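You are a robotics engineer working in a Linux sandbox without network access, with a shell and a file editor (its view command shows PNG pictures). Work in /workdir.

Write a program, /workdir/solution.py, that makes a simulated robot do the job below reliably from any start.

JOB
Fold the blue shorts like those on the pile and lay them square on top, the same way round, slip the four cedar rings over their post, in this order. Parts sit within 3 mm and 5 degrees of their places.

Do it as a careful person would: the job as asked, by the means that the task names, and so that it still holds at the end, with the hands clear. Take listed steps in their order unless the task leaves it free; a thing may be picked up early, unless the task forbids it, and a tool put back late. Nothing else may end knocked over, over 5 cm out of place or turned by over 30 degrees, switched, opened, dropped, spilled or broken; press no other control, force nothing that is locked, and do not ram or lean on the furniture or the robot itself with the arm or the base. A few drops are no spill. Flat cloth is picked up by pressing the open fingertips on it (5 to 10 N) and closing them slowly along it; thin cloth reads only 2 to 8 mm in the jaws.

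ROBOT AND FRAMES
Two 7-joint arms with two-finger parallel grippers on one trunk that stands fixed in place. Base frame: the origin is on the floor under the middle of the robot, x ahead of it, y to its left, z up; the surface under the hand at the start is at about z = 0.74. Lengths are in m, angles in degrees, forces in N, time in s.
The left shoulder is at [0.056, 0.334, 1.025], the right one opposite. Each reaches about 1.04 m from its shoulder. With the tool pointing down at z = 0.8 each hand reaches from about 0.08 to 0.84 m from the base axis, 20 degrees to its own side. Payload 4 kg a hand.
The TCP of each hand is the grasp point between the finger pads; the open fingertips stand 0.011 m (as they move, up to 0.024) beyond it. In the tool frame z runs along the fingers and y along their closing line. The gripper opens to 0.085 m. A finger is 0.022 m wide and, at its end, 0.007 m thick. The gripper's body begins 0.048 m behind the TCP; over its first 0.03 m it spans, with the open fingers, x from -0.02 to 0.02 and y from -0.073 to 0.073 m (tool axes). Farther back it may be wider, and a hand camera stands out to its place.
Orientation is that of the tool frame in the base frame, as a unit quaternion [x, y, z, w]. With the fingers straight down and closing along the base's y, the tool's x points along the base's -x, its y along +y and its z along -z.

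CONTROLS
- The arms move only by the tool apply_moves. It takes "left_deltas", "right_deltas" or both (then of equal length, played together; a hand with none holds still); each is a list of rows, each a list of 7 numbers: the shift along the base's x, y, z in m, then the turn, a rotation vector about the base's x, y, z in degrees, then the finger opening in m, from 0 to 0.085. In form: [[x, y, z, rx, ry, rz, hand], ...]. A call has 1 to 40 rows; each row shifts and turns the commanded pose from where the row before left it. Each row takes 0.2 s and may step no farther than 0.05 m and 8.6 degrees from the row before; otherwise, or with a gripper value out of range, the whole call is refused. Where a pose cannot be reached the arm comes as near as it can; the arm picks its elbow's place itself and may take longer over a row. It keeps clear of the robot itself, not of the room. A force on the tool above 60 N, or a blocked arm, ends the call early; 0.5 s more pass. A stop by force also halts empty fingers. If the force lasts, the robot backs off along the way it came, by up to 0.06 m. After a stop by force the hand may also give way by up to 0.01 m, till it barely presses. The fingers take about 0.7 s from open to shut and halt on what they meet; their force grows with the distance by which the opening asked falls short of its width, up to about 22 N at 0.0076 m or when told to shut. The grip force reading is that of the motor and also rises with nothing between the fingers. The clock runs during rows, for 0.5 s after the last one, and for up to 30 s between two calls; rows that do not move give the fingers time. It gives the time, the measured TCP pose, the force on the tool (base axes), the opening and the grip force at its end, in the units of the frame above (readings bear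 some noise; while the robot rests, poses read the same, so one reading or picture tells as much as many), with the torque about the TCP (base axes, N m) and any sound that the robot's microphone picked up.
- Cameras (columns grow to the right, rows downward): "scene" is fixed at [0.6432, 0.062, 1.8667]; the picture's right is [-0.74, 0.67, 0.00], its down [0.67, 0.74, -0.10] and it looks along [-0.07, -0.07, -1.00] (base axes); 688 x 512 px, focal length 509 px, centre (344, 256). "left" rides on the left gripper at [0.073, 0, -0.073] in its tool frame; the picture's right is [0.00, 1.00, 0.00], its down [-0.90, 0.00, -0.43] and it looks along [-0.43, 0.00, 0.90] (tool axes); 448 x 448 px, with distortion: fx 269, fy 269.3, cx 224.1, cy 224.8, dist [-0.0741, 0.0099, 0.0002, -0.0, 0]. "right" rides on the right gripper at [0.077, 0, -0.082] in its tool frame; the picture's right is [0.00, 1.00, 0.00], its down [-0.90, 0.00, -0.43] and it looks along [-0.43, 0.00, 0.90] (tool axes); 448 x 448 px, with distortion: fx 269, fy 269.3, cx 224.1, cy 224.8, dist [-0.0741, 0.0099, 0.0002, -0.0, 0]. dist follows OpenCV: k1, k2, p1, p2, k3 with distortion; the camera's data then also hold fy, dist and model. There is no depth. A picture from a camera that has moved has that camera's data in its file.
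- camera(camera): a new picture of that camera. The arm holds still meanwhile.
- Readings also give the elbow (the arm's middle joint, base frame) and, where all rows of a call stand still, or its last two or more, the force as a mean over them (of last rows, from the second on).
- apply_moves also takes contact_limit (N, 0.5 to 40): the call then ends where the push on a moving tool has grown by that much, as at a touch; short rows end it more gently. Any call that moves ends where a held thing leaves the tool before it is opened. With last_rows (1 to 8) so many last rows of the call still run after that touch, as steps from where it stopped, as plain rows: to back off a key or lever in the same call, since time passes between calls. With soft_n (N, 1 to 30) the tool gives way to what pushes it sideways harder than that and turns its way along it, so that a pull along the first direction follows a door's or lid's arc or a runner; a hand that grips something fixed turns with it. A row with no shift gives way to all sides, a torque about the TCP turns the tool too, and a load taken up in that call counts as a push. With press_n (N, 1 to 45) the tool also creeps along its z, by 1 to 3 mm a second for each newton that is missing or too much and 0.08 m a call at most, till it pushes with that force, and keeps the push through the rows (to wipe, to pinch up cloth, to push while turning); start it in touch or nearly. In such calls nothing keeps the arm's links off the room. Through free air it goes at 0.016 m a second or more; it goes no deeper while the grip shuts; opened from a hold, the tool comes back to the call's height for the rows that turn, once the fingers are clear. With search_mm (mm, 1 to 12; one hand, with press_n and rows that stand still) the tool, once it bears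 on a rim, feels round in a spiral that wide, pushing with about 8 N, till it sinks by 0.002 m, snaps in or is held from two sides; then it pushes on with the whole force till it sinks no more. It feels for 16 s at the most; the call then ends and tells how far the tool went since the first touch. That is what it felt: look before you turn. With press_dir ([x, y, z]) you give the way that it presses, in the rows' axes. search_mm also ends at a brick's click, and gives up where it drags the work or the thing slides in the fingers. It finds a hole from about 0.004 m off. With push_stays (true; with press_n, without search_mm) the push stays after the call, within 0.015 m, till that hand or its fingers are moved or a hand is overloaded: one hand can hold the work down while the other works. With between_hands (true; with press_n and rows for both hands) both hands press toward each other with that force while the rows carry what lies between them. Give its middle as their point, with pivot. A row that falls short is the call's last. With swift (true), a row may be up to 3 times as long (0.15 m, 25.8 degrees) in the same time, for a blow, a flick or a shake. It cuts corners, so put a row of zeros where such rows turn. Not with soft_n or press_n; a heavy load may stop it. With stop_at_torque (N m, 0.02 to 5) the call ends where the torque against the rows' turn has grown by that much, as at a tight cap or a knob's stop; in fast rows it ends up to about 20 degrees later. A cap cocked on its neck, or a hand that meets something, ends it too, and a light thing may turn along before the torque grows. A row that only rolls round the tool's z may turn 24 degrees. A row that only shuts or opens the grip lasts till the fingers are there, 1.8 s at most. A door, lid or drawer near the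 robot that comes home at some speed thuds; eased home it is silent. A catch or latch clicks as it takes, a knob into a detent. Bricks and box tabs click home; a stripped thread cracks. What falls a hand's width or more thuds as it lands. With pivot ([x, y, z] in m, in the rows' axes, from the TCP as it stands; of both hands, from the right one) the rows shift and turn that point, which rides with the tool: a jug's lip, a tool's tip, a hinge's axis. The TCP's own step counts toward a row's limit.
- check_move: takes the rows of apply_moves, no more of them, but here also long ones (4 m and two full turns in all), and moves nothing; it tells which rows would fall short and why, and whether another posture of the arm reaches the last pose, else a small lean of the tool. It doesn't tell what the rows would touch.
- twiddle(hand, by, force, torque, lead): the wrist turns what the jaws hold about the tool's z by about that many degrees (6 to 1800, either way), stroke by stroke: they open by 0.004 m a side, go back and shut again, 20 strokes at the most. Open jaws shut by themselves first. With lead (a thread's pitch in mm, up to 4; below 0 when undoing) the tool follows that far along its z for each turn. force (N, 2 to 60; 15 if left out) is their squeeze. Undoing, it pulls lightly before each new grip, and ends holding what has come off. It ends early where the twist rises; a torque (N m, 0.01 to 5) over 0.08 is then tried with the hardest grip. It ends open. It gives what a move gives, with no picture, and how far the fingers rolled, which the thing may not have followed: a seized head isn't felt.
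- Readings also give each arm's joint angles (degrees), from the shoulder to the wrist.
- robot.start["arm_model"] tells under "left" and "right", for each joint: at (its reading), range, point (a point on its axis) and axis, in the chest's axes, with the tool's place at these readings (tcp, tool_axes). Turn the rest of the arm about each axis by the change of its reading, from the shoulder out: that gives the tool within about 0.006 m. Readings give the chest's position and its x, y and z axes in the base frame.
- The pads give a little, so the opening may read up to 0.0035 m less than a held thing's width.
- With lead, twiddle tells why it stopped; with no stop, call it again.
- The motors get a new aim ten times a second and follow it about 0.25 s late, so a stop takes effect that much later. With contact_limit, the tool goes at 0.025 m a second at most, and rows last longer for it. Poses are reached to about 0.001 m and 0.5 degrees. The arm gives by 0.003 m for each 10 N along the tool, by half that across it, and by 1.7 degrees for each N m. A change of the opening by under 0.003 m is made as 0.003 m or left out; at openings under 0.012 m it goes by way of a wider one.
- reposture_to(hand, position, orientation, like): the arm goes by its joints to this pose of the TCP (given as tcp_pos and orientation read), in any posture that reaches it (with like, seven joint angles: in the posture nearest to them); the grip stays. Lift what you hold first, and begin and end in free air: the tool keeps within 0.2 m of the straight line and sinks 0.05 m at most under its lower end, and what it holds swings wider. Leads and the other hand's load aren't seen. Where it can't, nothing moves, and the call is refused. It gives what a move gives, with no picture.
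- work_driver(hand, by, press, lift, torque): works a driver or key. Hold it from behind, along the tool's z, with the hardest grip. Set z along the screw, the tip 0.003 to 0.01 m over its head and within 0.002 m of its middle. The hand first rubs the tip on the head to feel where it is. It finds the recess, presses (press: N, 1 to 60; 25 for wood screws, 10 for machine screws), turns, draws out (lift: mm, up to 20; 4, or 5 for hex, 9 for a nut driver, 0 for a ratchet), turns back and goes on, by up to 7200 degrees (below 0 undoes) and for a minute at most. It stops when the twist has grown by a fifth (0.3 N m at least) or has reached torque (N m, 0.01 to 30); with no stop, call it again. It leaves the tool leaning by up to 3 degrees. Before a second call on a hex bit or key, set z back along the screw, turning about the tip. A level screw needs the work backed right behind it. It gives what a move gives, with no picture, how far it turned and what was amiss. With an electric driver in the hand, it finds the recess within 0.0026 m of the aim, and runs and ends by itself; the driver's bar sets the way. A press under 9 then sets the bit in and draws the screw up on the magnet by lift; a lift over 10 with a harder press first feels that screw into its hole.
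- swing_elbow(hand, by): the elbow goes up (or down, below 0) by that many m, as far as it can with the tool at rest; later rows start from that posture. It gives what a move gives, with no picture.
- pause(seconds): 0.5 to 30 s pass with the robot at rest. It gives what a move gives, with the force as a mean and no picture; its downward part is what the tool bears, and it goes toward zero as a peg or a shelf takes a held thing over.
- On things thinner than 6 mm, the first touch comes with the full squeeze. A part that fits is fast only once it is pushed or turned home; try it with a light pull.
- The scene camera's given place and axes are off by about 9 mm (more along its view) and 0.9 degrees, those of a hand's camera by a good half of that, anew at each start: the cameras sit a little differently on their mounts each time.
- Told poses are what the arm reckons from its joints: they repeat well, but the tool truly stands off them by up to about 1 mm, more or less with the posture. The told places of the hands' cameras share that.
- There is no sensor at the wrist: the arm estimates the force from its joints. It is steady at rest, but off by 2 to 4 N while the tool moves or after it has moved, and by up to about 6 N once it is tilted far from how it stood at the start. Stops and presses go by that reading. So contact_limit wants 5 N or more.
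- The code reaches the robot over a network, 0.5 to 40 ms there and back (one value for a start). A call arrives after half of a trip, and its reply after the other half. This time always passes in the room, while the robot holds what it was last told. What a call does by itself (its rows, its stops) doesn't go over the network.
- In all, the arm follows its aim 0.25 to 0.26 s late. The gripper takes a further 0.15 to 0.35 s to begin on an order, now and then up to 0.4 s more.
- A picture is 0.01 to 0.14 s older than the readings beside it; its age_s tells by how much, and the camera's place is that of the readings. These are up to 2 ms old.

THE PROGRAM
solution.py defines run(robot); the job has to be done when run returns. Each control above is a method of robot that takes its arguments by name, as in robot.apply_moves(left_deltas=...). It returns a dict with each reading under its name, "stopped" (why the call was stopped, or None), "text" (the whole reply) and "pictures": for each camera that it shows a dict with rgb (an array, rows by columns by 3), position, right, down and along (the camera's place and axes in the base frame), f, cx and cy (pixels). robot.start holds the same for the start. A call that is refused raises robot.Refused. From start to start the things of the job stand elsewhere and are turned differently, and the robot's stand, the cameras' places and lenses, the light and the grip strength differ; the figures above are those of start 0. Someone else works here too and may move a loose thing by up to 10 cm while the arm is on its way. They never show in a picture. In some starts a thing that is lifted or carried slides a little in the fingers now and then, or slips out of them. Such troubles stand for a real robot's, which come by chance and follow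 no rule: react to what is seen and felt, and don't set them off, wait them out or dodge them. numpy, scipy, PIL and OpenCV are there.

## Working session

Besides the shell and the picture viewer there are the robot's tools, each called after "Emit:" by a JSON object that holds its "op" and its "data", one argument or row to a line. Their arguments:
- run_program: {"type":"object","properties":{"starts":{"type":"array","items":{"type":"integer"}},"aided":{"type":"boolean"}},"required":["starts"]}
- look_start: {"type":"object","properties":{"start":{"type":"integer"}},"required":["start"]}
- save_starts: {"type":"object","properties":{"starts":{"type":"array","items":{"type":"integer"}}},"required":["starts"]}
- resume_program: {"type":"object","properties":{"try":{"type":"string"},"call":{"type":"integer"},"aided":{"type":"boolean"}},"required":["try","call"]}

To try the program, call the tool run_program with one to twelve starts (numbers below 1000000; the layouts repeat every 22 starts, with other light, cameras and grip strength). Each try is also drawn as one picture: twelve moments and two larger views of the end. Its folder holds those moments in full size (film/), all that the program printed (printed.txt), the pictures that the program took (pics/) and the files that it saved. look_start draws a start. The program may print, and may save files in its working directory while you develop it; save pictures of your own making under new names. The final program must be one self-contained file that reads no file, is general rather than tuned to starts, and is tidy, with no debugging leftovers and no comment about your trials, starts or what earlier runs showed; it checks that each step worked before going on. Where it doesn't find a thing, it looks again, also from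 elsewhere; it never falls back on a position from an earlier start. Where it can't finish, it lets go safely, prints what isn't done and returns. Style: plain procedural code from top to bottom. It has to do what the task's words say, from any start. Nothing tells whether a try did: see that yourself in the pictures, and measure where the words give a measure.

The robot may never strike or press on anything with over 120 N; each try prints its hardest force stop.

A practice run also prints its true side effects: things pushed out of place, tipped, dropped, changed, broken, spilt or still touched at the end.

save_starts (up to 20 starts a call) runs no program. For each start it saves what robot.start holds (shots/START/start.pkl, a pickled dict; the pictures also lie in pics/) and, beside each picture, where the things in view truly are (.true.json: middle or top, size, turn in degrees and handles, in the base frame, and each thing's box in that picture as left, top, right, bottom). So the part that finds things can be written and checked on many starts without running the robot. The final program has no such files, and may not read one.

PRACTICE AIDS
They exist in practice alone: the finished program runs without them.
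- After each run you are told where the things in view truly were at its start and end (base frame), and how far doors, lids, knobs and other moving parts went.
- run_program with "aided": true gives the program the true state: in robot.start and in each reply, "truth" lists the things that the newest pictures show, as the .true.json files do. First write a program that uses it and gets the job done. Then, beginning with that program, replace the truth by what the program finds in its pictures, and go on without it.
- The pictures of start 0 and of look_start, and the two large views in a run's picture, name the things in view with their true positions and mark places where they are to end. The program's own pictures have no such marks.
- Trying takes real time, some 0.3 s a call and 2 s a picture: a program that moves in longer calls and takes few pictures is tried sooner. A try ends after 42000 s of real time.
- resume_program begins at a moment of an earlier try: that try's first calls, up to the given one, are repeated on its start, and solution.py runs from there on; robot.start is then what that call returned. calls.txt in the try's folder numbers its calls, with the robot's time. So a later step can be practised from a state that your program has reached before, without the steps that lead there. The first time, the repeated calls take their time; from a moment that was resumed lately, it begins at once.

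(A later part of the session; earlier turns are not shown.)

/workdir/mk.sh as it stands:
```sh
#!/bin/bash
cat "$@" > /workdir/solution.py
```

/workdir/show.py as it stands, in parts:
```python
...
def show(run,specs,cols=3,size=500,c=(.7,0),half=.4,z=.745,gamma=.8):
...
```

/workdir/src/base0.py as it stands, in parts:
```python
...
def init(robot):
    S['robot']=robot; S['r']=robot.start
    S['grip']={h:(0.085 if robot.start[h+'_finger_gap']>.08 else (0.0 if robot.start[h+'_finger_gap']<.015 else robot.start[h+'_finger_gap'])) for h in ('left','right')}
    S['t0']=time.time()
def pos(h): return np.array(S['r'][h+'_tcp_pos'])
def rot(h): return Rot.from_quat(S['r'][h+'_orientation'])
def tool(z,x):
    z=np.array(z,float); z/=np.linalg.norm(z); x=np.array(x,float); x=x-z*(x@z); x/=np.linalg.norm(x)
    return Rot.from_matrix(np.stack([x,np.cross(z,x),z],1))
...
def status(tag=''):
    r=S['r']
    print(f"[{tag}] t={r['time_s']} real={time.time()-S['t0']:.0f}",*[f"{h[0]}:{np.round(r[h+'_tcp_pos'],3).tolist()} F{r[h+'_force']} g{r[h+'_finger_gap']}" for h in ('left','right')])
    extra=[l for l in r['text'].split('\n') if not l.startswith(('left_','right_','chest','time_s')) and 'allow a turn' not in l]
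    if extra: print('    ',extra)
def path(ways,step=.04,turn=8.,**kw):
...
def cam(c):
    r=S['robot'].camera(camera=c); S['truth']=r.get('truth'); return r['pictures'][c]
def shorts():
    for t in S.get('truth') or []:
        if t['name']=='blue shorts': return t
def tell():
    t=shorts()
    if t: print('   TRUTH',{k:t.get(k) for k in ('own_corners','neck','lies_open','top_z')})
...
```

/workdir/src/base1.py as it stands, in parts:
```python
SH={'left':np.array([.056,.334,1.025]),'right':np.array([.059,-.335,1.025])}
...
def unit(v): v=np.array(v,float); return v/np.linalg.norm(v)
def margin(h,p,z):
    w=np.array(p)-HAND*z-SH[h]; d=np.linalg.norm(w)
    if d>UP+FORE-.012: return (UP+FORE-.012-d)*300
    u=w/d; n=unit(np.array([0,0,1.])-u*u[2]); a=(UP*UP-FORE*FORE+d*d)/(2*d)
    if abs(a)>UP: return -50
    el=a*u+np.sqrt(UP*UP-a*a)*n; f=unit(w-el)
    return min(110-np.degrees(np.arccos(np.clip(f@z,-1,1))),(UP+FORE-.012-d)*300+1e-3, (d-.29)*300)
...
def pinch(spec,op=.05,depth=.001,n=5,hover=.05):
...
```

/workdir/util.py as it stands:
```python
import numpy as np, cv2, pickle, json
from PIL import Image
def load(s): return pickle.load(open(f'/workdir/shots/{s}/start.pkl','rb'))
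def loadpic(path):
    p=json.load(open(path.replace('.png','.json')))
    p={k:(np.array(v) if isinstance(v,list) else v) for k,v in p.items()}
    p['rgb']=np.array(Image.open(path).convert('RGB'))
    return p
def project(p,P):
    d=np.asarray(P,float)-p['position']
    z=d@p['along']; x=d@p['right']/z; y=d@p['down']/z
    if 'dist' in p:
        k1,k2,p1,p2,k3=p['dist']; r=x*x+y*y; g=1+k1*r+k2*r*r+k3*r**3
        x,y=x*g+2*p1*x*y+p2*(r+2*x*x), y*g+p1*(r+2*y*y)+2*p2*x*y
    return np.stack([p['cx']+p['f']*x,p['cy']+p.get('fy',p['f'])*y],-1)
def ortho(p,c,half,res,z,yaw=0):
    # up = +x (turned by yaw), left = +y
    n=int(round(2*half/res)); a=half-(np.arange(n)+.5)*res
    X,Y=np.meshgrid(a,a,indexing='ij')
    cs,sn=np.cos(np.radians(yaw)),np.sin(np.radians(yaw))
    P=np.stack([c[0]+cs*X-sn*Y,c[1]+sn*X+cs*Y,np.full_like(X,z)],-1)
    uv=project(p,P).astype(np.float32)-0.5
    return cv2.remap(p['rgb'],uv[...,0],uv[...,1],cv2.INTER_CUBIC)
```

View /workdir/v/lay0.png

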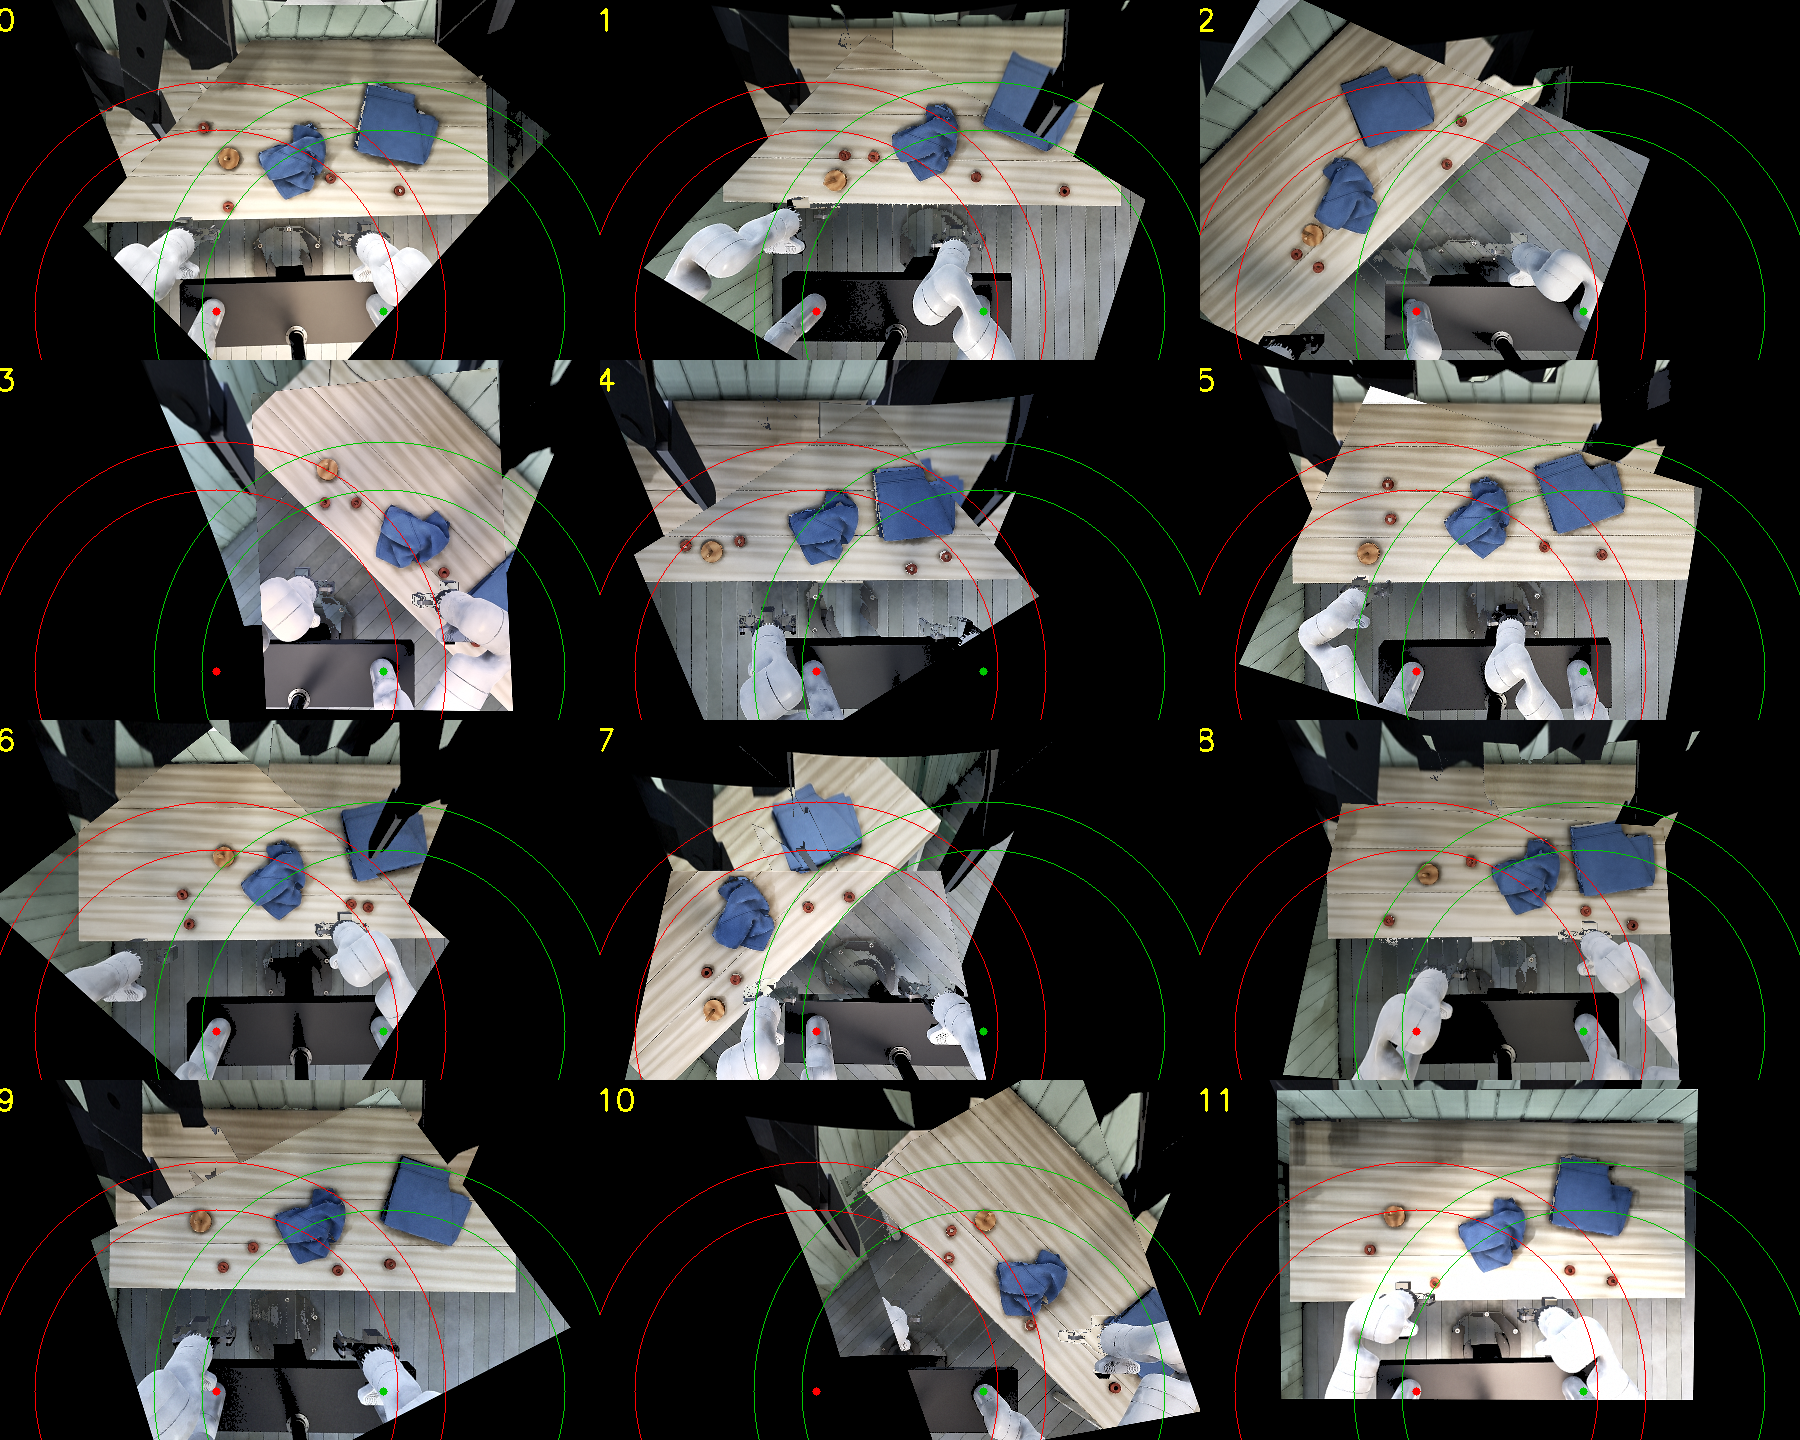

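View /workdir/v/lay1.png

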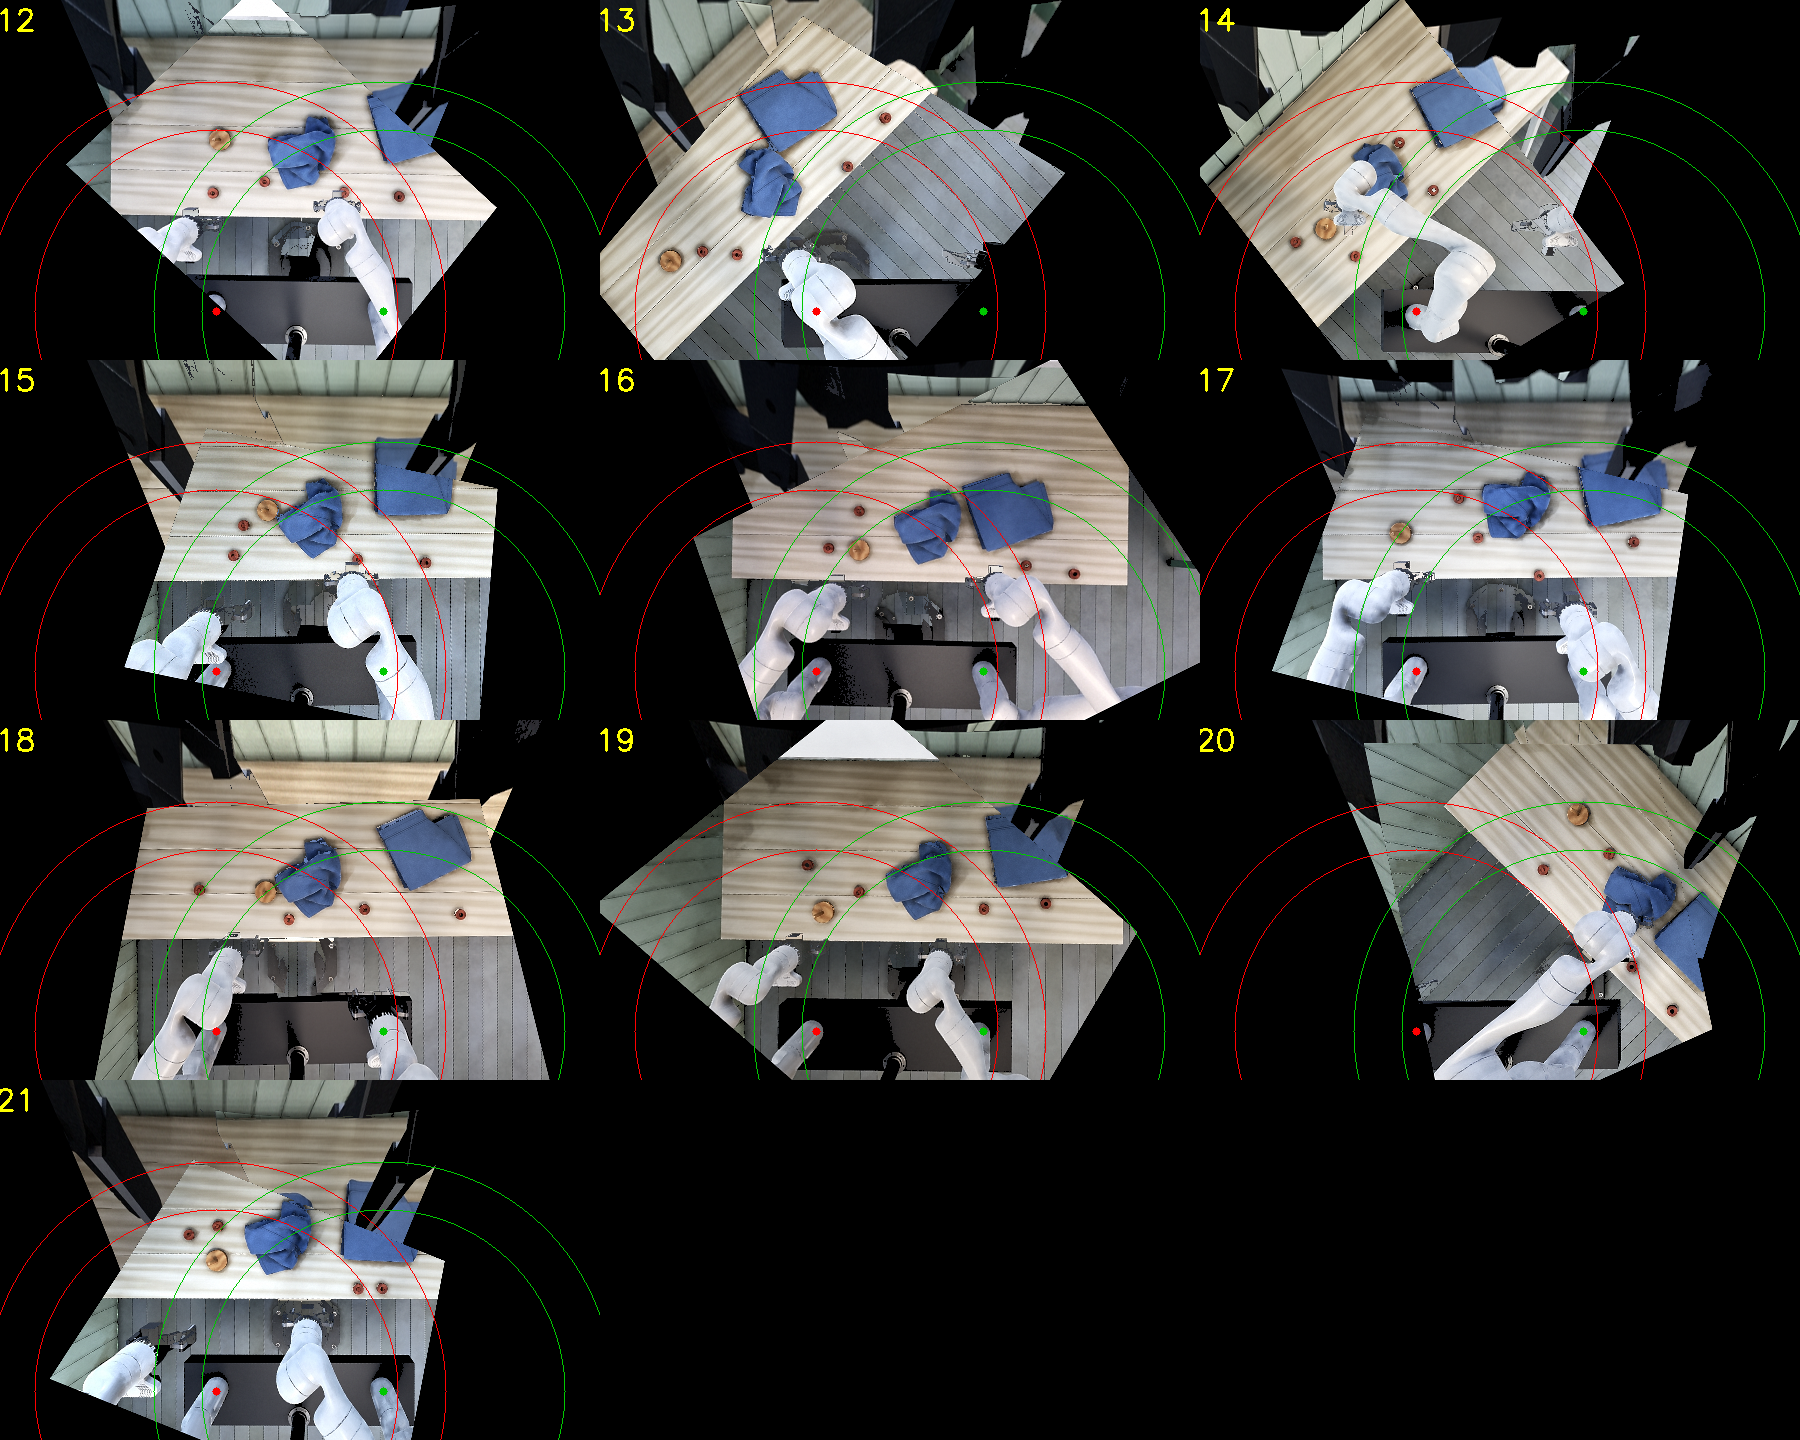

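```bash
cd /workdir; cat runs/006_start11/calls.txt; cat src/e3.py; cat runs/006_start11/printed.txt; ls runs/006_start11 runs/006_start11/pics; ls pics | head
```

```text
1 0.0 s camera
2 2.9 s apply_moves
3 5.7 s apply_moves
4 6.8 s apply_moves
5 11.3 s apply_moves
6 11.4 s camera
7 11.4 s camera
8 15.3 s apply_moves
9 15.3 s camera
10 15.3 s camera
11 15.4 s camera
12 18.1 s apply_moves
13 18.1 s camera
14 22.8 s apply_moves
15 27.2 s apply_moves
16 27.2 s camera
def run(robot):
    init(robot); cam('scene'); t=shorts(); tell()
    O=np.array(t['own_corners'])[:,:2]; W1,W2=O[2],O[3]
    u=unit(W2-W1); d=np.array([-u[1],u[0]]); hd=np.degrees(np.arctan2(u[1],u[0]))
    pinch({'left':(W2-u*.02+d*.018,hd+15),'right':(W1+u*.02+d*.018,hd)},op=.04)
    cam('left');cam('right')
    sep=.315
    L=[];Rr=[]
    for k,(c,a) in enumerate([([.68,-.1,.9],45),([.6,-.05,1.1],65),([.48,0.03,1.24],85),([.36,.06,1.20],90)]):
        v=np.array([np.cos(np.radians(a)),np.sin(np.radians(a)),0])*sep/2
        L.append((c+v,nat('left',c+v,a))); Rr.append((c-v,nat('right',c-v,a)))
    path({'left':L,'right':Rr}); status('up'); cam('scene');tell();cam('left')
    path({'left':line('left',pos('left'),[.93,.06+sep/2,.775],90,5),'right':line('right',pos('right'),[.93,.06-sep/2,.775],90,5)}); status('laid')
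    path({h:[(None,None,.04,1),(pos(h)+[0,0,.06],),(np.array([.6,s*.5,1.0]),)] for h,s in (('left',1),('right',-1))}); status('away')
    cam('scene');tell()
   TRUTH {'own_corners': [[0.717, 0.064, 0.741], [0.719, -0.112, 0.741], [0.683, 0.0, 0.761], [0.713, 0.009, 0.768]], 'neck': [0.73, 0.059, 0.764], 'lies_open': 0.21, 'top_z': 0.82, 'corners': [[0.529, 0.03, 0.751], [0.678, -0.127, 0.772], [0.833, -0.087, 0.745], [0.721, 0.131, 0.75]]}
[flip] t=2.9 real=7 stop=None
    left [0.4823, 0.2488, 0.9996] F [-0.1, 0.9, 1.3] gap 0.0852 gf 0.0 q [55.9, 31.1, 71.4, 93.8, -30.3, 77.2, 34.7]
    right [0.4422, -0.1254, 1.0001] F [-0.6, 0.1, 0.7] gap 0.0852 gf 0.0 q [72.6, 31.5, 71.0, 93.1, -30.5, 77.6, 17.4]
     ["left joints allow a turn about the tool's z of: [160.0, -240.0]", "right joints allow a turn about the tool's z of: [220.0, -180.0]"]
[pressed] t=6.8 real=37 stop=None
    left [0.5536, 0.024, 0.7644] F [-1.9, 0.4, 5.3] gap 0.0508 gf 0.7 q [57.4, 63.3, 53.8, 77.5, -52.8, 65.4, 23.1]
    right [0.8142, -0.0735, 0.768] F [-1.6, 0.1, 6.2] gap 0.0504 gf 0.4 q [29.1, 77.6, 51.3, 31.0, -55.0, 66.9, 16.3]
     ["left joints allow a turn about the tool's z of: [220.0, -200.0]", "right joints allow a turn about the tool's z of: [190.0, -160.0]"]
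[pinched] t=11.3 real=194 stop=None
    left [0.5548, 0.0224, 0.7677] F [1.4, -0.3, 8.2] gap 0.0088 gf 21.6 q [57.6, 63.1, 53.9, 77.0, -52.2, 65.6, 22.4]
    right [0.8148, -0.0711, 0.7734] F [-1.8, 0.4, 11.7] gap 0.0088 gf 23.6 q [29.1, 77.4, 51.4, 30.3, -54.6, 67.4, 15.4]
     ["left joints allow a turn about the tool's z of: [220.0, -200.0]", "right joints allow a turn about the tool's z of: [190.0, -160.0]"]
[up] t=15.3 real=312 stop=None
    left [0.7172, 0.1416, 1.2734] F [-0.3, -0.2, -1.0] gap 0.0076 gf 18.4 q [42.1, 38.1, 71.7, 34.1, -42.5, 85.4, -2.5]
    right [0.7191, -0.1437, 1.2692] F [-2.1, 0.2, -1.2] gap 0.0072 gf 19.6 q [42.0, 38.0, 70.1, 34.8, -41.0, 84.5, -2.5]
     ["left joints allow a turn about the tool's z of: [180.0, -170.0]", "right joints allow a turn about the tool's z of: [170.0, -180.0]"]
   TRUTH {'own_corners': [[0.744, 0.209, 1.122], [0.78, -0.14, 1.103], [0.72, -0.137, 1.051], [0.787, 0.018, 0.867]], 'neck': [0.71, -0.052, 0.988], 'lies_open': 0.16, 'top_z': 1.28, 'corners': [[0.67, -0.154, 1.188], [0.786, -0.161, 1.1], [0.772, 0.207, 1.143], [0.748, 0.217, 1.131]]}
[out] t=18.1 real=366 stop=None
    left [0.9201, 0.1599, 1.2013] F [0.1, 0.8, -0.7] gap 0.0076 gf 18.2 q [28.6, 54.9, 67.4, 27.0, -52.3, 55.6, -2.3]
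    right [0.92, -0.1602, 1.2006] F [-2.3, 0.1, -0.7] gap 0.0072 gf 19.4 q [28.6, 54.7, 66.7, 27.4, -51.8, 55.3, -1.7]
     ["left joints allow a turn about the tool's z of: [180.0, -170.0]", "right joints allow a turn about the tool's z of: [170.0, -180.0]"]
   TRUTH {'own_corners': [[0.965, 0.231, 1.062], [1.003, -0.168, 1.041], [0.953, -0.129, 0.984], [1.02, 0.031, 0.809]], 'neck': [0.935, -0.082, 0.914], 'lies_open': 0.17, 'top_z': 1.214, 'corners': [[0.887, -0.164, 1.138], [1.002, -0.189, 1.039], [0.991, 0.226, 1.085], [0.968, 0.237, 1.086]]}
[laid] t=22.8 real=445 stop=None
    left [0.4817, 0.1601, 0.7894] F [-0.5, 1.1, -0.4] gap 0.0072 gf 17.3 q [52.3, 47.1, 48.3, 105.7, -46.8, 49.0, 19.8]
    right [0.4801, -0.1601, 0.7896] F [0.9, 0.0, 1.6] gap 0.0072 gf 19.2 q [57.3, 51.7, 58.1, 105.7, -54.0, 55.5, 25.5]
     ["left joints allow a turn about the tool's z of: [250.0, 0.0]", "right joints allow a turn about the tool's z of: [20.0, -250.0]"]
[away] t=27.2 real=519 stop=None
    left [0.3995, 0.3795, 0.9994] F [-0.4, -0.5, -0.7] gap 0.0604 gf 0.1 q [49.1, 14.5, 71.6, 108.5, -15.3, 67.7, 28.0]
    right [0.4003, -0.3788, 0.9984] F [-1.0, -0.6, 0.2] gap 0.06 gf 0.0 q [54.7, 20.9, 83.8, 108.6, -22.1, 70.5, 36.3]
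     ["left joints allow a turn about the tool's z of: [160.0, -260.0]", "right joints allow a turn about the tool's z of: [260.0, -160.0]"]
   TRUTH {'own_corners': [[0.617, 0.232, 0.741], [0.539, -0.255, 0.744], [0.563, -0.226, 0.761], [0.866, -0.039, 0.753]], 'neck': [0.719, -0.147, 0.742], 'lies_open': 0.57, 'top_z': 0.807, 'corners': [[0.454, 0.165, 0.756], [0.536, -0.268, 0.743], [0.869, -0.036, 0.744], [0.602, 0.254, 0.755]]}
runs/006_start11:
calls.txt
film
film.png
pics
printed.txt
solution.py

runs/006_start11/pics:
000_left.json
000_left.png
000_right.json
000_right.png
000_scene.json
000_scene.png
001_scene.json
001_scene.png
008_left.json
008_left.png
009_right.json
009_right.png
011_scene.json
011_scene.png
012_left.json
012_left.png
013_right.json
013_right.png
015_scene.json
015_scene.png
019_scene.json
019_scene.png
```

```bash
cd /workdir; python3 -c "
from show import *
import glob
for r in ('006_start11','007_start11','010_start11'): print([f.split('/')[-1] for f in sorted(glob.glob('runs/'+r+'/pics/*.png'))])
d=load(11); print(d.keys()); print(d['arm_model'])
"
```

```text
['000_left.png', '000_right.png', '000_scene.png', '001_scene.png', '008_left.png', '009_right.png', '011_scene.png', '012_left.png', '013_right.png', '015_scene.png', '019_scene.png']
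['021_scene.png', '022_scene.png', '026_left.png', '027_right.png', '029_scene.png', '030_left.png', '034_scene.png']
['022_scene.png', '023_scene.png', '031_scene.png', '036_scene.png']
dict_keys(['stopped', 'text', 'time_s', 'left_tcp_pos', 'left_orientation', 'left_force', 'left_torque', 'left_finger_gap', 'left_finger_force', 'left_joint angles', 'left_elbow', 'right_tcp_pos', 'right_orientation', 'right_force', 'right_torque', 'right_finger_gap', 'right_finger_force', 'right_joint angles', 'right_elbow', 'chest position', 'chest axes', 'pictures', 'arm_model'])
{'left': {'at': [-8.35, 19.17, -26.78, 84.98, 8.71, 77.82, 161.03], 'range': [[-175.0, 175.0], [-126.0, 126.0], [-175.0, 175.0], [2.0, 145.0], [-175.0, 175.0], [-117.0, 117.0], [-175.0, 175.0]], 'point': [[0.06, 0.33, -0.1284], [0.0592, 0.3353, 0.0], [0.1266, 0.3517, 0.1987], [0.1931, 0.3557, 0.3984], [0.384, 0.2834, 0.3557], [0.4819, 0.2495, 0.3335], [0.4821, 0.2493, 0.1661]], 'axis': [[0.0, 0.0, -1.0], [-0.1451, 0.9894, 0.0], [0.3248, 0.0477, 0.9446], [0.2914, 0.9451, -0.1479], [0.9247, -0.3179, -0.2093], [0.3252, 0.9457, 0.0002], [0.0017, -0.0003, -1.0]], 'slides': [False, False, False, False, False, False, False], 'tcp': [0.4824, 0.2492, 0.024], 'tool_axes': [[-1.0, 0.0001, -0.0017], [0.0001, 1.0, -0.0003], [0.0017, -0.0003, -1.0]]}, 'right': {'at': [6.89, 19.57, -30.83, 79.0, 9.95, 84.14, 142.75], 'range': [[-175.0, 175.0], [-126.0, 126.0], [-175.0, 175.0], [2.0, 145.0], [-175.0, 175.0], [-117.0, 117.0], [-175.0, 175.0]], 'point': [[0.06, -0.33, -0.1284], [0.0606, -0.3353, 0.0], [0.1314, -0.3332, 0.1982], [0.1976, -0.3197, 0.3975], [0.3589, -0.1891, 0.3773], [0.4427, -0.1251, 0.3664], [0.4425, -0.1251, 0.1989]], 'axis': [[0.0, 0.0, 1.0], [-0.1199, 0.9928, 0.0], [-0.3326, -0.0402, -0.9422], [-0.5823, 0.7946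, 0.1717], [-0.7916, -0.6023, 0.1026], [-0.6055, 0.7958, -0.0002], [0.0002, 0.0004, 1.0]], 'slides': [False, False, False, False, False, False, False], 'tcp': [0.4425, -0.1251, 0.0569], 'tool_axes': [[-1.0, -0.0002, 0.0002], [-0.0002, 1.0, -0.0004], [-0.0002, -0.0004, -1.0]]}}
```

```bash
cd /workdir; python3 -c "
from show import *
show('runs/006_start11',['1o','19o','007:34o','010:31o','007:26','007:27'],cols=3,size=420,c=(.7,0),half=.42)
"
```

```text
(no output)
```

View /workdir/v/a.png

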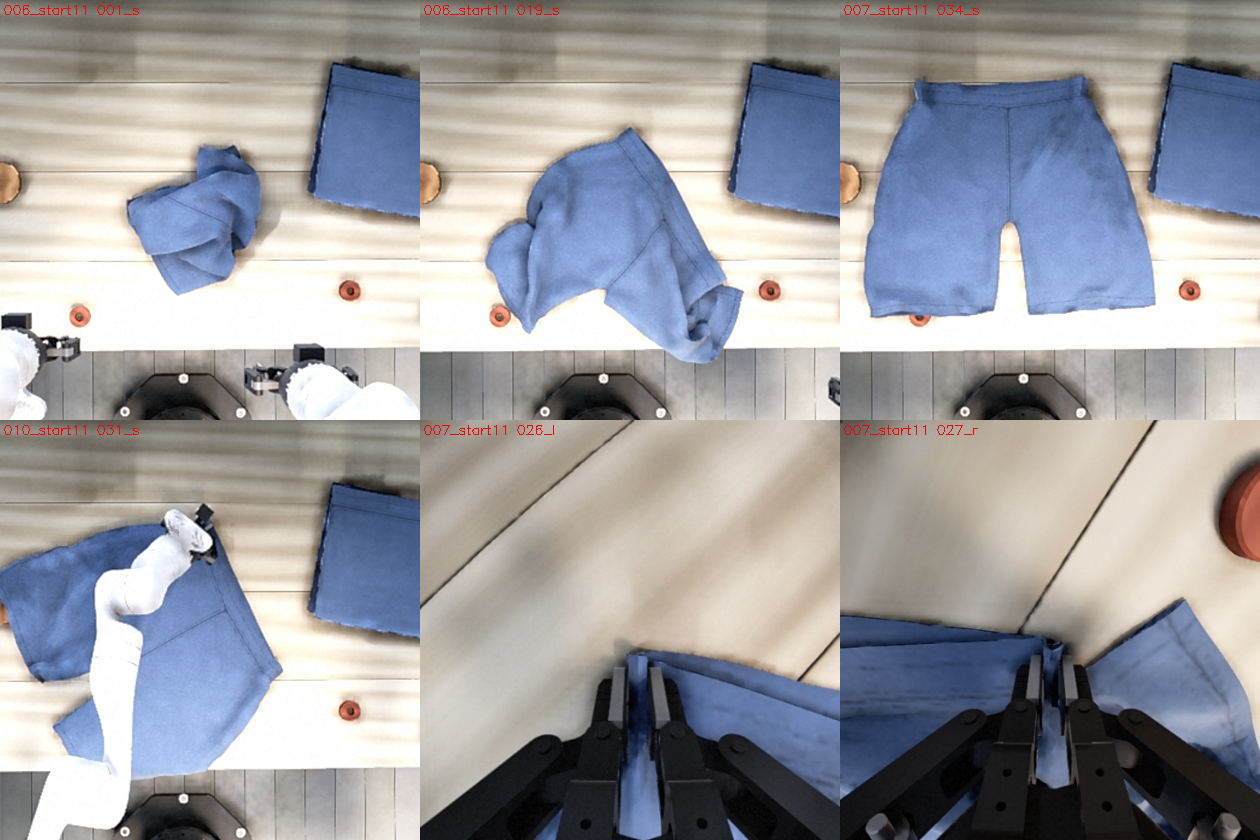

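```bash
cd /workdir; cat > src/base2.py <<'E'
def hv(a): return np.array([np.cos(np.radians(a)),np.sin(np.radians(a)),0.])
def head(v): return np.degrees(np.arctan2(v[1],v[0]))
def wrap(a): return (a+180)%360-180
def carry(h,p,yaw,pmin=0):
    """tool x at heading yaw, leaning away from the shoulder no more than needed"""
    e=np.array(p)-SH[h]; e[2]=0; e=unit(e); ax=np.array([e[1],-e[0],0]); best=None
    for pit in np.arange(pmin,121,2.):
        R=Rot.from_rotvec(ax*np.radians(pit))*tool([0,0,-1],hv(yaw)); m=margin(h,p,R.apply([0,0,1]))
        if best is None or m>best[0]: best=(m,R)
        if m>0: break
    if best[0]<0: print('   !! out of reach',h,np.round(p,3),best[0])
    return best[1]
def yaw_of(h):
    R=rot(h); z=R.apply([0,0,1]); ax=np.cross(z,[0,0,-1.]); n=np.linalg.norm(ax)
    if n>1e-6: R=Rot.from_rotvec(ax/n*np.arctan2(n,-z[2]))*R
    return head(R.apply([1,0,0]))
def fast(ways): return path(ways,step=.12,turn=22,swift=True)
def home(*hs):
    fast({h:[(np.array([.42,s*.5,1.0]),carry(h,[.42,s*.5,1.0],0))] for h,s in (('left',1),('right',-1)) if h in hs})
def P3(xy,z): return np.array([xy[0],xy[1],z])
def release(*hs,op=.04):
    path({h:[(None,None,op,1),(pos(h)+[0,0,.05],)] for h in hs})
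E
cat > src/e7.py <<'E'
def run(robot):
    init(robot); B=bool(robot.start.get('pictures')); print('variant B',B, time.time())
    cam('scene'); t=shorts()
    O=np.array(t['own_corners'])[:,:2]; W1,W2=O[2],O[3]
    u=unit(W2-W1); d=np.array([-u[1],u[0]]); hd=head(u)
    sep=.308; c1=np.array([.745,-.12,.772]); dl=hv(90)
    far,near=('left','right')
    pinch({'left':(W2-u*.02+d*.018,hd+15),'right':(W1+u*.02+d*.018,hd)},op=.04)
    y0={h:yaw_of(h)-hd for h in (far,near)}
    W={far:[],near:[]}
    for c,a in [([.70,-.07,.9],30),([.70,.1,1.12],15),(c1+dl*.35+[0,0,.47],0),(c1+dl*.47+[0,0,.46],0),(c1+dl*.32+[0,0,.28],0),(c1+dl*.16+[0,0,.12],0),(c1,0)]:
        for h,s in ((far,1),(near,-1)):
            p=c+s*hv(a)*sep/2; W[h].append((p,carry(h,p,y0[h]+a)))
    path(W,step=.05); status('laid')
    if B: release('left','right'); home('left','right')
    else: release('left'); home('left')
    cam('scene');tell(); O=np.array(shorts()['own_corners'])[:,:2]
    On,Of=sorted(O[:2],key=lambda p:p[0]); Wn,Wf=sorted(O[2:],key=lambda p:p[0])
    if B:
        a=Of+[-.02,-.016]; b=On+[.02,-.016]; w=Wf+[-.018,.02]; w2=Wn+[.018,.02]
        pinch({'left':(a,90),'right':(w,90)},op=.04)
    else:
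        a=On+[.02,-.016]; b=Of+[-.02,-.016]; w=pos('right')[:2]; w2=w+[sep+.004,0]
        pinch({'left':(a,135)},op=.04)
    cam('left');cam('right')
    ya={h:yaw_of(h) for h in ('left','right')}
    W={'left':[],'right':[]}
    for f,hg in ((.1,.12),(.3,.29),(.5,.42),(.7,.29),(.9,.11),(1,0)):
        for h,p,q in (('left',a,b),('right',w,w2)):
            x=P3(p+(q-p)*f,.768+.01*f+hg*np.linalg.norm(q-p)); W[h].append((x,carry(h,x,ya[h])))
    path(W,step=.05); status('over'); cam('left');cam('right')
    release('left','right'); home('left','right')
    cam('scene');tell(); print(time.time())
E
./mk.sh src/base0.py src/base1.py src/base2.py src/e7.py
```

```text
(no output)
```

Emit:
{"op": "resume_program", "data": {
  "try": "006_start11",
  "call": 15,
  "aided": true
}}

```text
start 11: the program ran to its end; ended at 65 s after 17 calls; force stops 0; side effects: none; picture: runs/011_start11/film.png
truly, at the start (base frame, m): blue shorts middle [0.687, -0.011, 0.766], its own corners (two of the hem, then the upper outer ends) [[0.717, 0.064, 0.741], [0.719, -0.112, 0.741], [0.683, 0.0, 0.761], [0.713, 0.009, 0.768]], the middle of its top edge [0.73, 0.059, 0.764], 21% lying open; ring post middle [0.757, 0.383, 0.782], turned -147.0 degrees; cedar ring middle [0.489, 0.225, 0.747], turned -121.0 degrees; cedar ring middle [0.625, 0.481, 0.747], turned -3.0 degrees; cedar ring middle [0.537, -0.319, 0.747], turned -75.0 degrees; cedar ring middle [0.492, -0.492, 0.747], turned 117.0 degrees
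truly, at the end (base frame, m): blue shorts middle [0.901, 0.105, 0.749], its own corners (two of the hem, then the upper outer ends) [[1.026, 0.313, 0.741], [0.933, 0.343, 0.748], [0.916, -0.118, 0.769], [0.908, -0.145, 0.752]], the middle of its top edge [0.764, -0.1, 0.764], 42% lying open; ring post middle [0.757, 0.383, 0.782], turned -147.0 degrees; cedar ring middle [0.489, 0.225, 0.747], turned -121.0 degrees; cedar ring middle [0.625, 0.481, 0.747], turned -3.0 degrees; cedar ring middle [0.537, -0.319, 0.747], turned -75.0 degrees; cedar ring middle [0.492, -0.492, 0.747], turned 117.0 degrees
variant B False 1798656479.246795
[pressed] t=31.7 real=16 l:[0.837, -0.032, 0.769] F[0.3, -0.2, 3.9] g0.0396 r:[0.57, -0.2, 0.766] F[-2.4, 0.3, 7.3] g0.04
[pinched] t=33.1 real=34 l:[0.835, -0.037, 0.77] F[-6.3, -2.8, 7.5] g0.0092 r:[0.573, -0.199, 0.767] F[1.6, 0.2, 8.6] g0.008
[laid] t=41.6 real=140 l:[0.894, -0.12, 0.769] F[-17.9, 3.4, 8.0] g0.0056 r:[0.596, -0.121, 0.77] F[15.6, 0.4, 0.3] g0.0076
   TRUTH {'own_corners': [[1.008, 0.307, 0.746], [0.528, 0.272, 0.742], [0.587, -0.139, 0.745], [0.912, -0.149, 0.751]], 'neck': [0.748, -0.14, 0.742], 'lies_open': 0.82, 'top_z': 0.773}
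[pressed] t=52.1 real=284 l:[0.549, 0.256, 0.768] F[-2.3, -0.4, 10.1] g0.0412 r:[0.589, -0.121, 0.77] F[0.4, 0.1, 4.9] g0.0064
[pinched] t=53.7 real=311 l:[0.551, 0.254, 0.77] F[0.2, -2.7, 16.6] g0.0104 r:[0.588, -0.121, 0.77] F[0.0, 0.9, 4.8] g0.0064
[over] t=57.5 real=367 l:[0.983, 0.276, 0.774] F[-3.3, -12.1, 5.7] g0.004 r:[0.899, -0.106, 0.779] F[1.1, 11.6, 1.1] g0.0052
   TRUTH {'own_corners': [[1.026, 0.313, 0.741], [0.933, 0.343, 0.748], [0.916, -0.118, 0.769], [0.908, -0.145, 0.752]], 'neck': [0.764, -0.1, 0.764], 'lies_open': 0.42, 'top_z': 0.778}
1798656929.6394951
```

Emit:
{"op": "resume_program", "data": {
  "try": "006_start11",
  "call": 16,
  "aided": true
}}

```text
start 11: the program ran to its end; ended at 66 s after 17 calls; force stops 0; side effects: none; picture: runs/012_start11/film.png
truly, at the start (base frame, m): blue shorts middle [0.687, -0.011, 0.766], its own corners (two of the hem, then the upper outer ends) [[0.717, 0.064, 0.741], [0.719, -0.112, 0.741], [0.683, 0.0, 0.761], [0.713, 0.009, 0.768]], the middle of its top edge [0.73, 0.059, 0.764], 21% lying open; ring post middle [0.757, 0.383, 0.782], turned -147.0 degrees; cedar ring middle [0.489, 0.225, 0.747], turned -121.0 degrees; cedar ring middle [0.625, 0.481, 0.747], turned -3.0 degrees; cedar ring middle [0.537, -0.319, 0.747], turned -75.0 degrees; cedar ring middle [0.492, -0.492, 0.747], turned 117.0 degrees
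truly, at the end (base frame, m): blue shorts middle [0.623, 0.085, 0.749], its own corners (two of the hem, then the upper outer ends) [[0.541, 0.293, 0.761], [0.501, 0.282, 0.742], [0.576, -0.142, 0.741], [0.62, -0.142, 0.764]], the middle of its top edge [0.756, -0.138, 0.742], 43% lying open; ring post middle [0.757, 0.383, 0.782], turned -147.0 degrees; cedar ring middle [0.482, 0.224, 0.747], turned -125.0 degrees; cedar ring middle [0.625, 0.481, 0.747], turned -3.0 degrees; cedar ring middle [0.537, -0.319, 0.747], turned -75.0 degrees; cedar ring middle [0.492, -0.492, 0.747], turned 117.0 degrees
variant B True 1798657395.8975897
[pressed] t=31.7 real=20 l:[0.837, -0.032, 0.769] F[-0.8, 0.2, 4.6] g0.0396 r:[0.57, -0.2, 0.766] F[-1.2, 0.1, 5.8] g0.04
[pinched] t=33.4 real=48 l:[0.835, -0.037, 0.77] F[-4.1, -1.7, 5.8] g0.0088 r:[0.574, -0.198, 0.767] F[2.8, 2.1, 8.3] g0.0072
[laid] t=41.7 real=187 l:[0.894, -0.12, 0.77] F[-15.4, 3.1, 8.2] g0.0088 r:[0.595, -0.122, 0.77] F[15.1, 1.1, 1.3] g0.0072
   TRUTH {'own_corners': [[1.003, 0.315, 0.742], [0.508, 0.289, 0.742], [0.591, -0.14, 0.742], [0.924, -0.143, 0.751]], 'neck': [0.761, -0.139, 0.742], 'lies_open': 0.82, 'top_z': 0.774}
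[pressed] t=54.2 real=265 l:[0.976, 0.3, 0.767] F[1.1, 0.7, 2.7] g0.0408 r:[0.902, -0.123, 0.767] F[-1.0, 1.6, 3.9] g0.0404
[pinched] t=55.9 real=287 l:[0.975, 0.296, 0.768] F[-0.4, 0.1, 4.9] g0.0032 r:[0.901, -0.122, 0.769] F[-0.3, 0.8, 3.7] g0.0056
[over] t=59.7 real=344 l:[0.53, 0.277, 0.778] F[3.5, 0.7, 10.1] g0.0032 r:[0.609, -0.122, 0.775] F[0.4, 0.1, 1.6] g0.0028
   TRUTH {'own_corners': [[0.541, 0.293, 0.761], [0.501, 0.282, 0.742], [0.576, -0.142, 0.741], [0.62, -0.142, 0.764]], 'neck': [0.756, -0.138, 0.742], 'lies_open': 0.43, 'top_z': 0.782}
1798657806.2276852
```

```bash
ls /workdir/runs
```

```text
003_start21
004_start21
005_start11
006_start11
006_start9
007_start11
008_start11
009_start11
010_start11
011_start11
012_start11
```

```bash
cd /workdir; python3 -c "
from show import *
import glob
for r in ('011_start11','012_start11'): print([f.split('/')[-1] for f in sorted(glob.glob('runs/'+r+'/pics/*.png'))])
sp=[]
for r in ('011','012'):
    fs=sorted(glob.glob('runs/'+r+'_start11/pics/*.png'))[1:]
    sp+=[r+':'+f.split('/')[-1][:3]+('o' if 'scene' in f else '') for f in fs]
show('runs/011_start11',sp,cols=6,size=320,c=(.75,0.05),half=.36)
"; cat runs/011_start11/calls.txt | tail -18
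```

```text
['021_scene.png', '030_scene.png', '033_left.png', '034_right.png', '037_left.png', '038_right.png', '042_scene.png']
['021_scene.png', '022_scene.png', '031_scene.png', '035_left.png', '036_right.png', '039_left.png', '040_right.png', '044_scene.png']
15 27.2 s apply_moves
16 27.2 s camera
17 31.7 s apply_moves
18 33.1 s apply_moves
19 41.6 s apply_moves
20 45.7 s apply_moves
21 49.1 s apply_moves
22 49.1 s camera
23 52.1 s apply_moves
24 53.7 s apply_moves
25 53.7 s camera
26 53.7 s camera
27 57.5 s apply_moves
28 57.5 s camera
29 57.5 s camera
30 61.6 s apply_moves
31 65.4 s apply_moves
32 65.4 s camera
```

View /workdir/v/a.png

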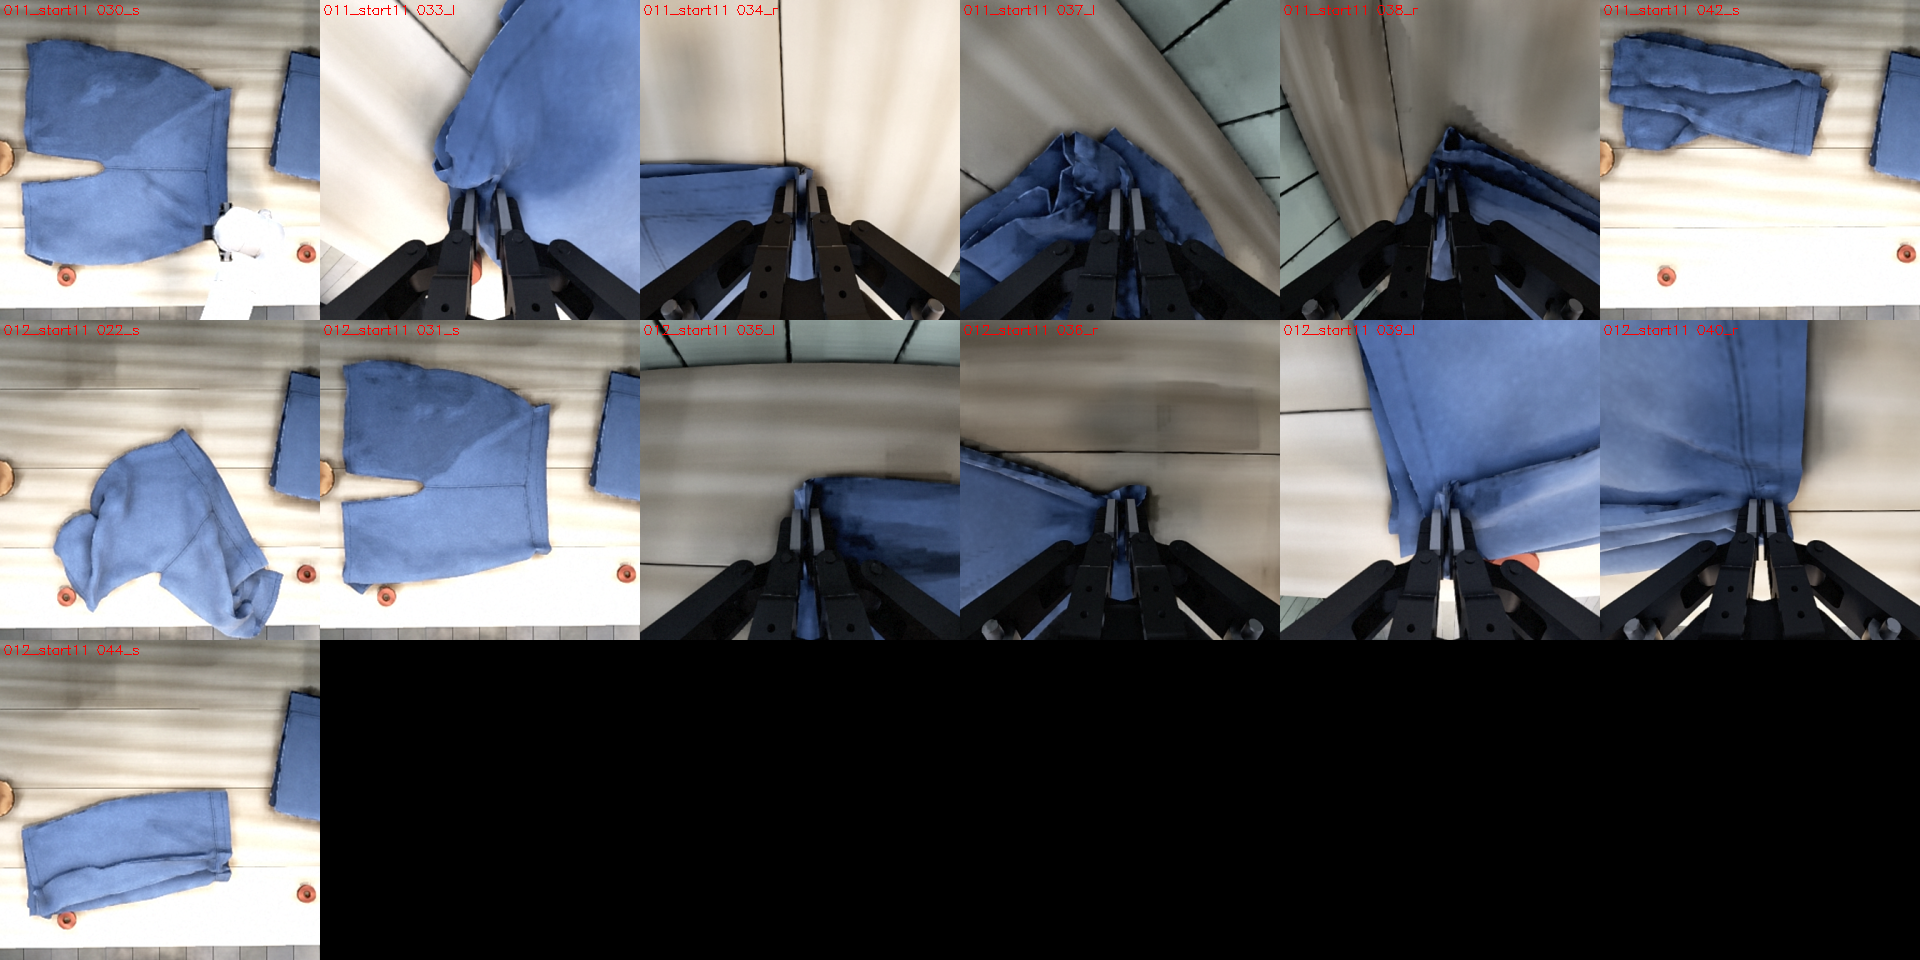

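```bash
cd /workdir; python3 -c "
from util import *
a=ortho(loadpic('runs/011_start11/pics/042_scene.png'),(.9,.09),.28,.0008,.75)[150:550]
b=ortho(loadpic('runs/012_start11/pics/044_scene.png'),(.62,.09),.28,.0008,.75)[150:550]
im=np.hstack([a,b]); Image.fromarray(im).save('v/a.png')
"
```

```text
(no output)
```

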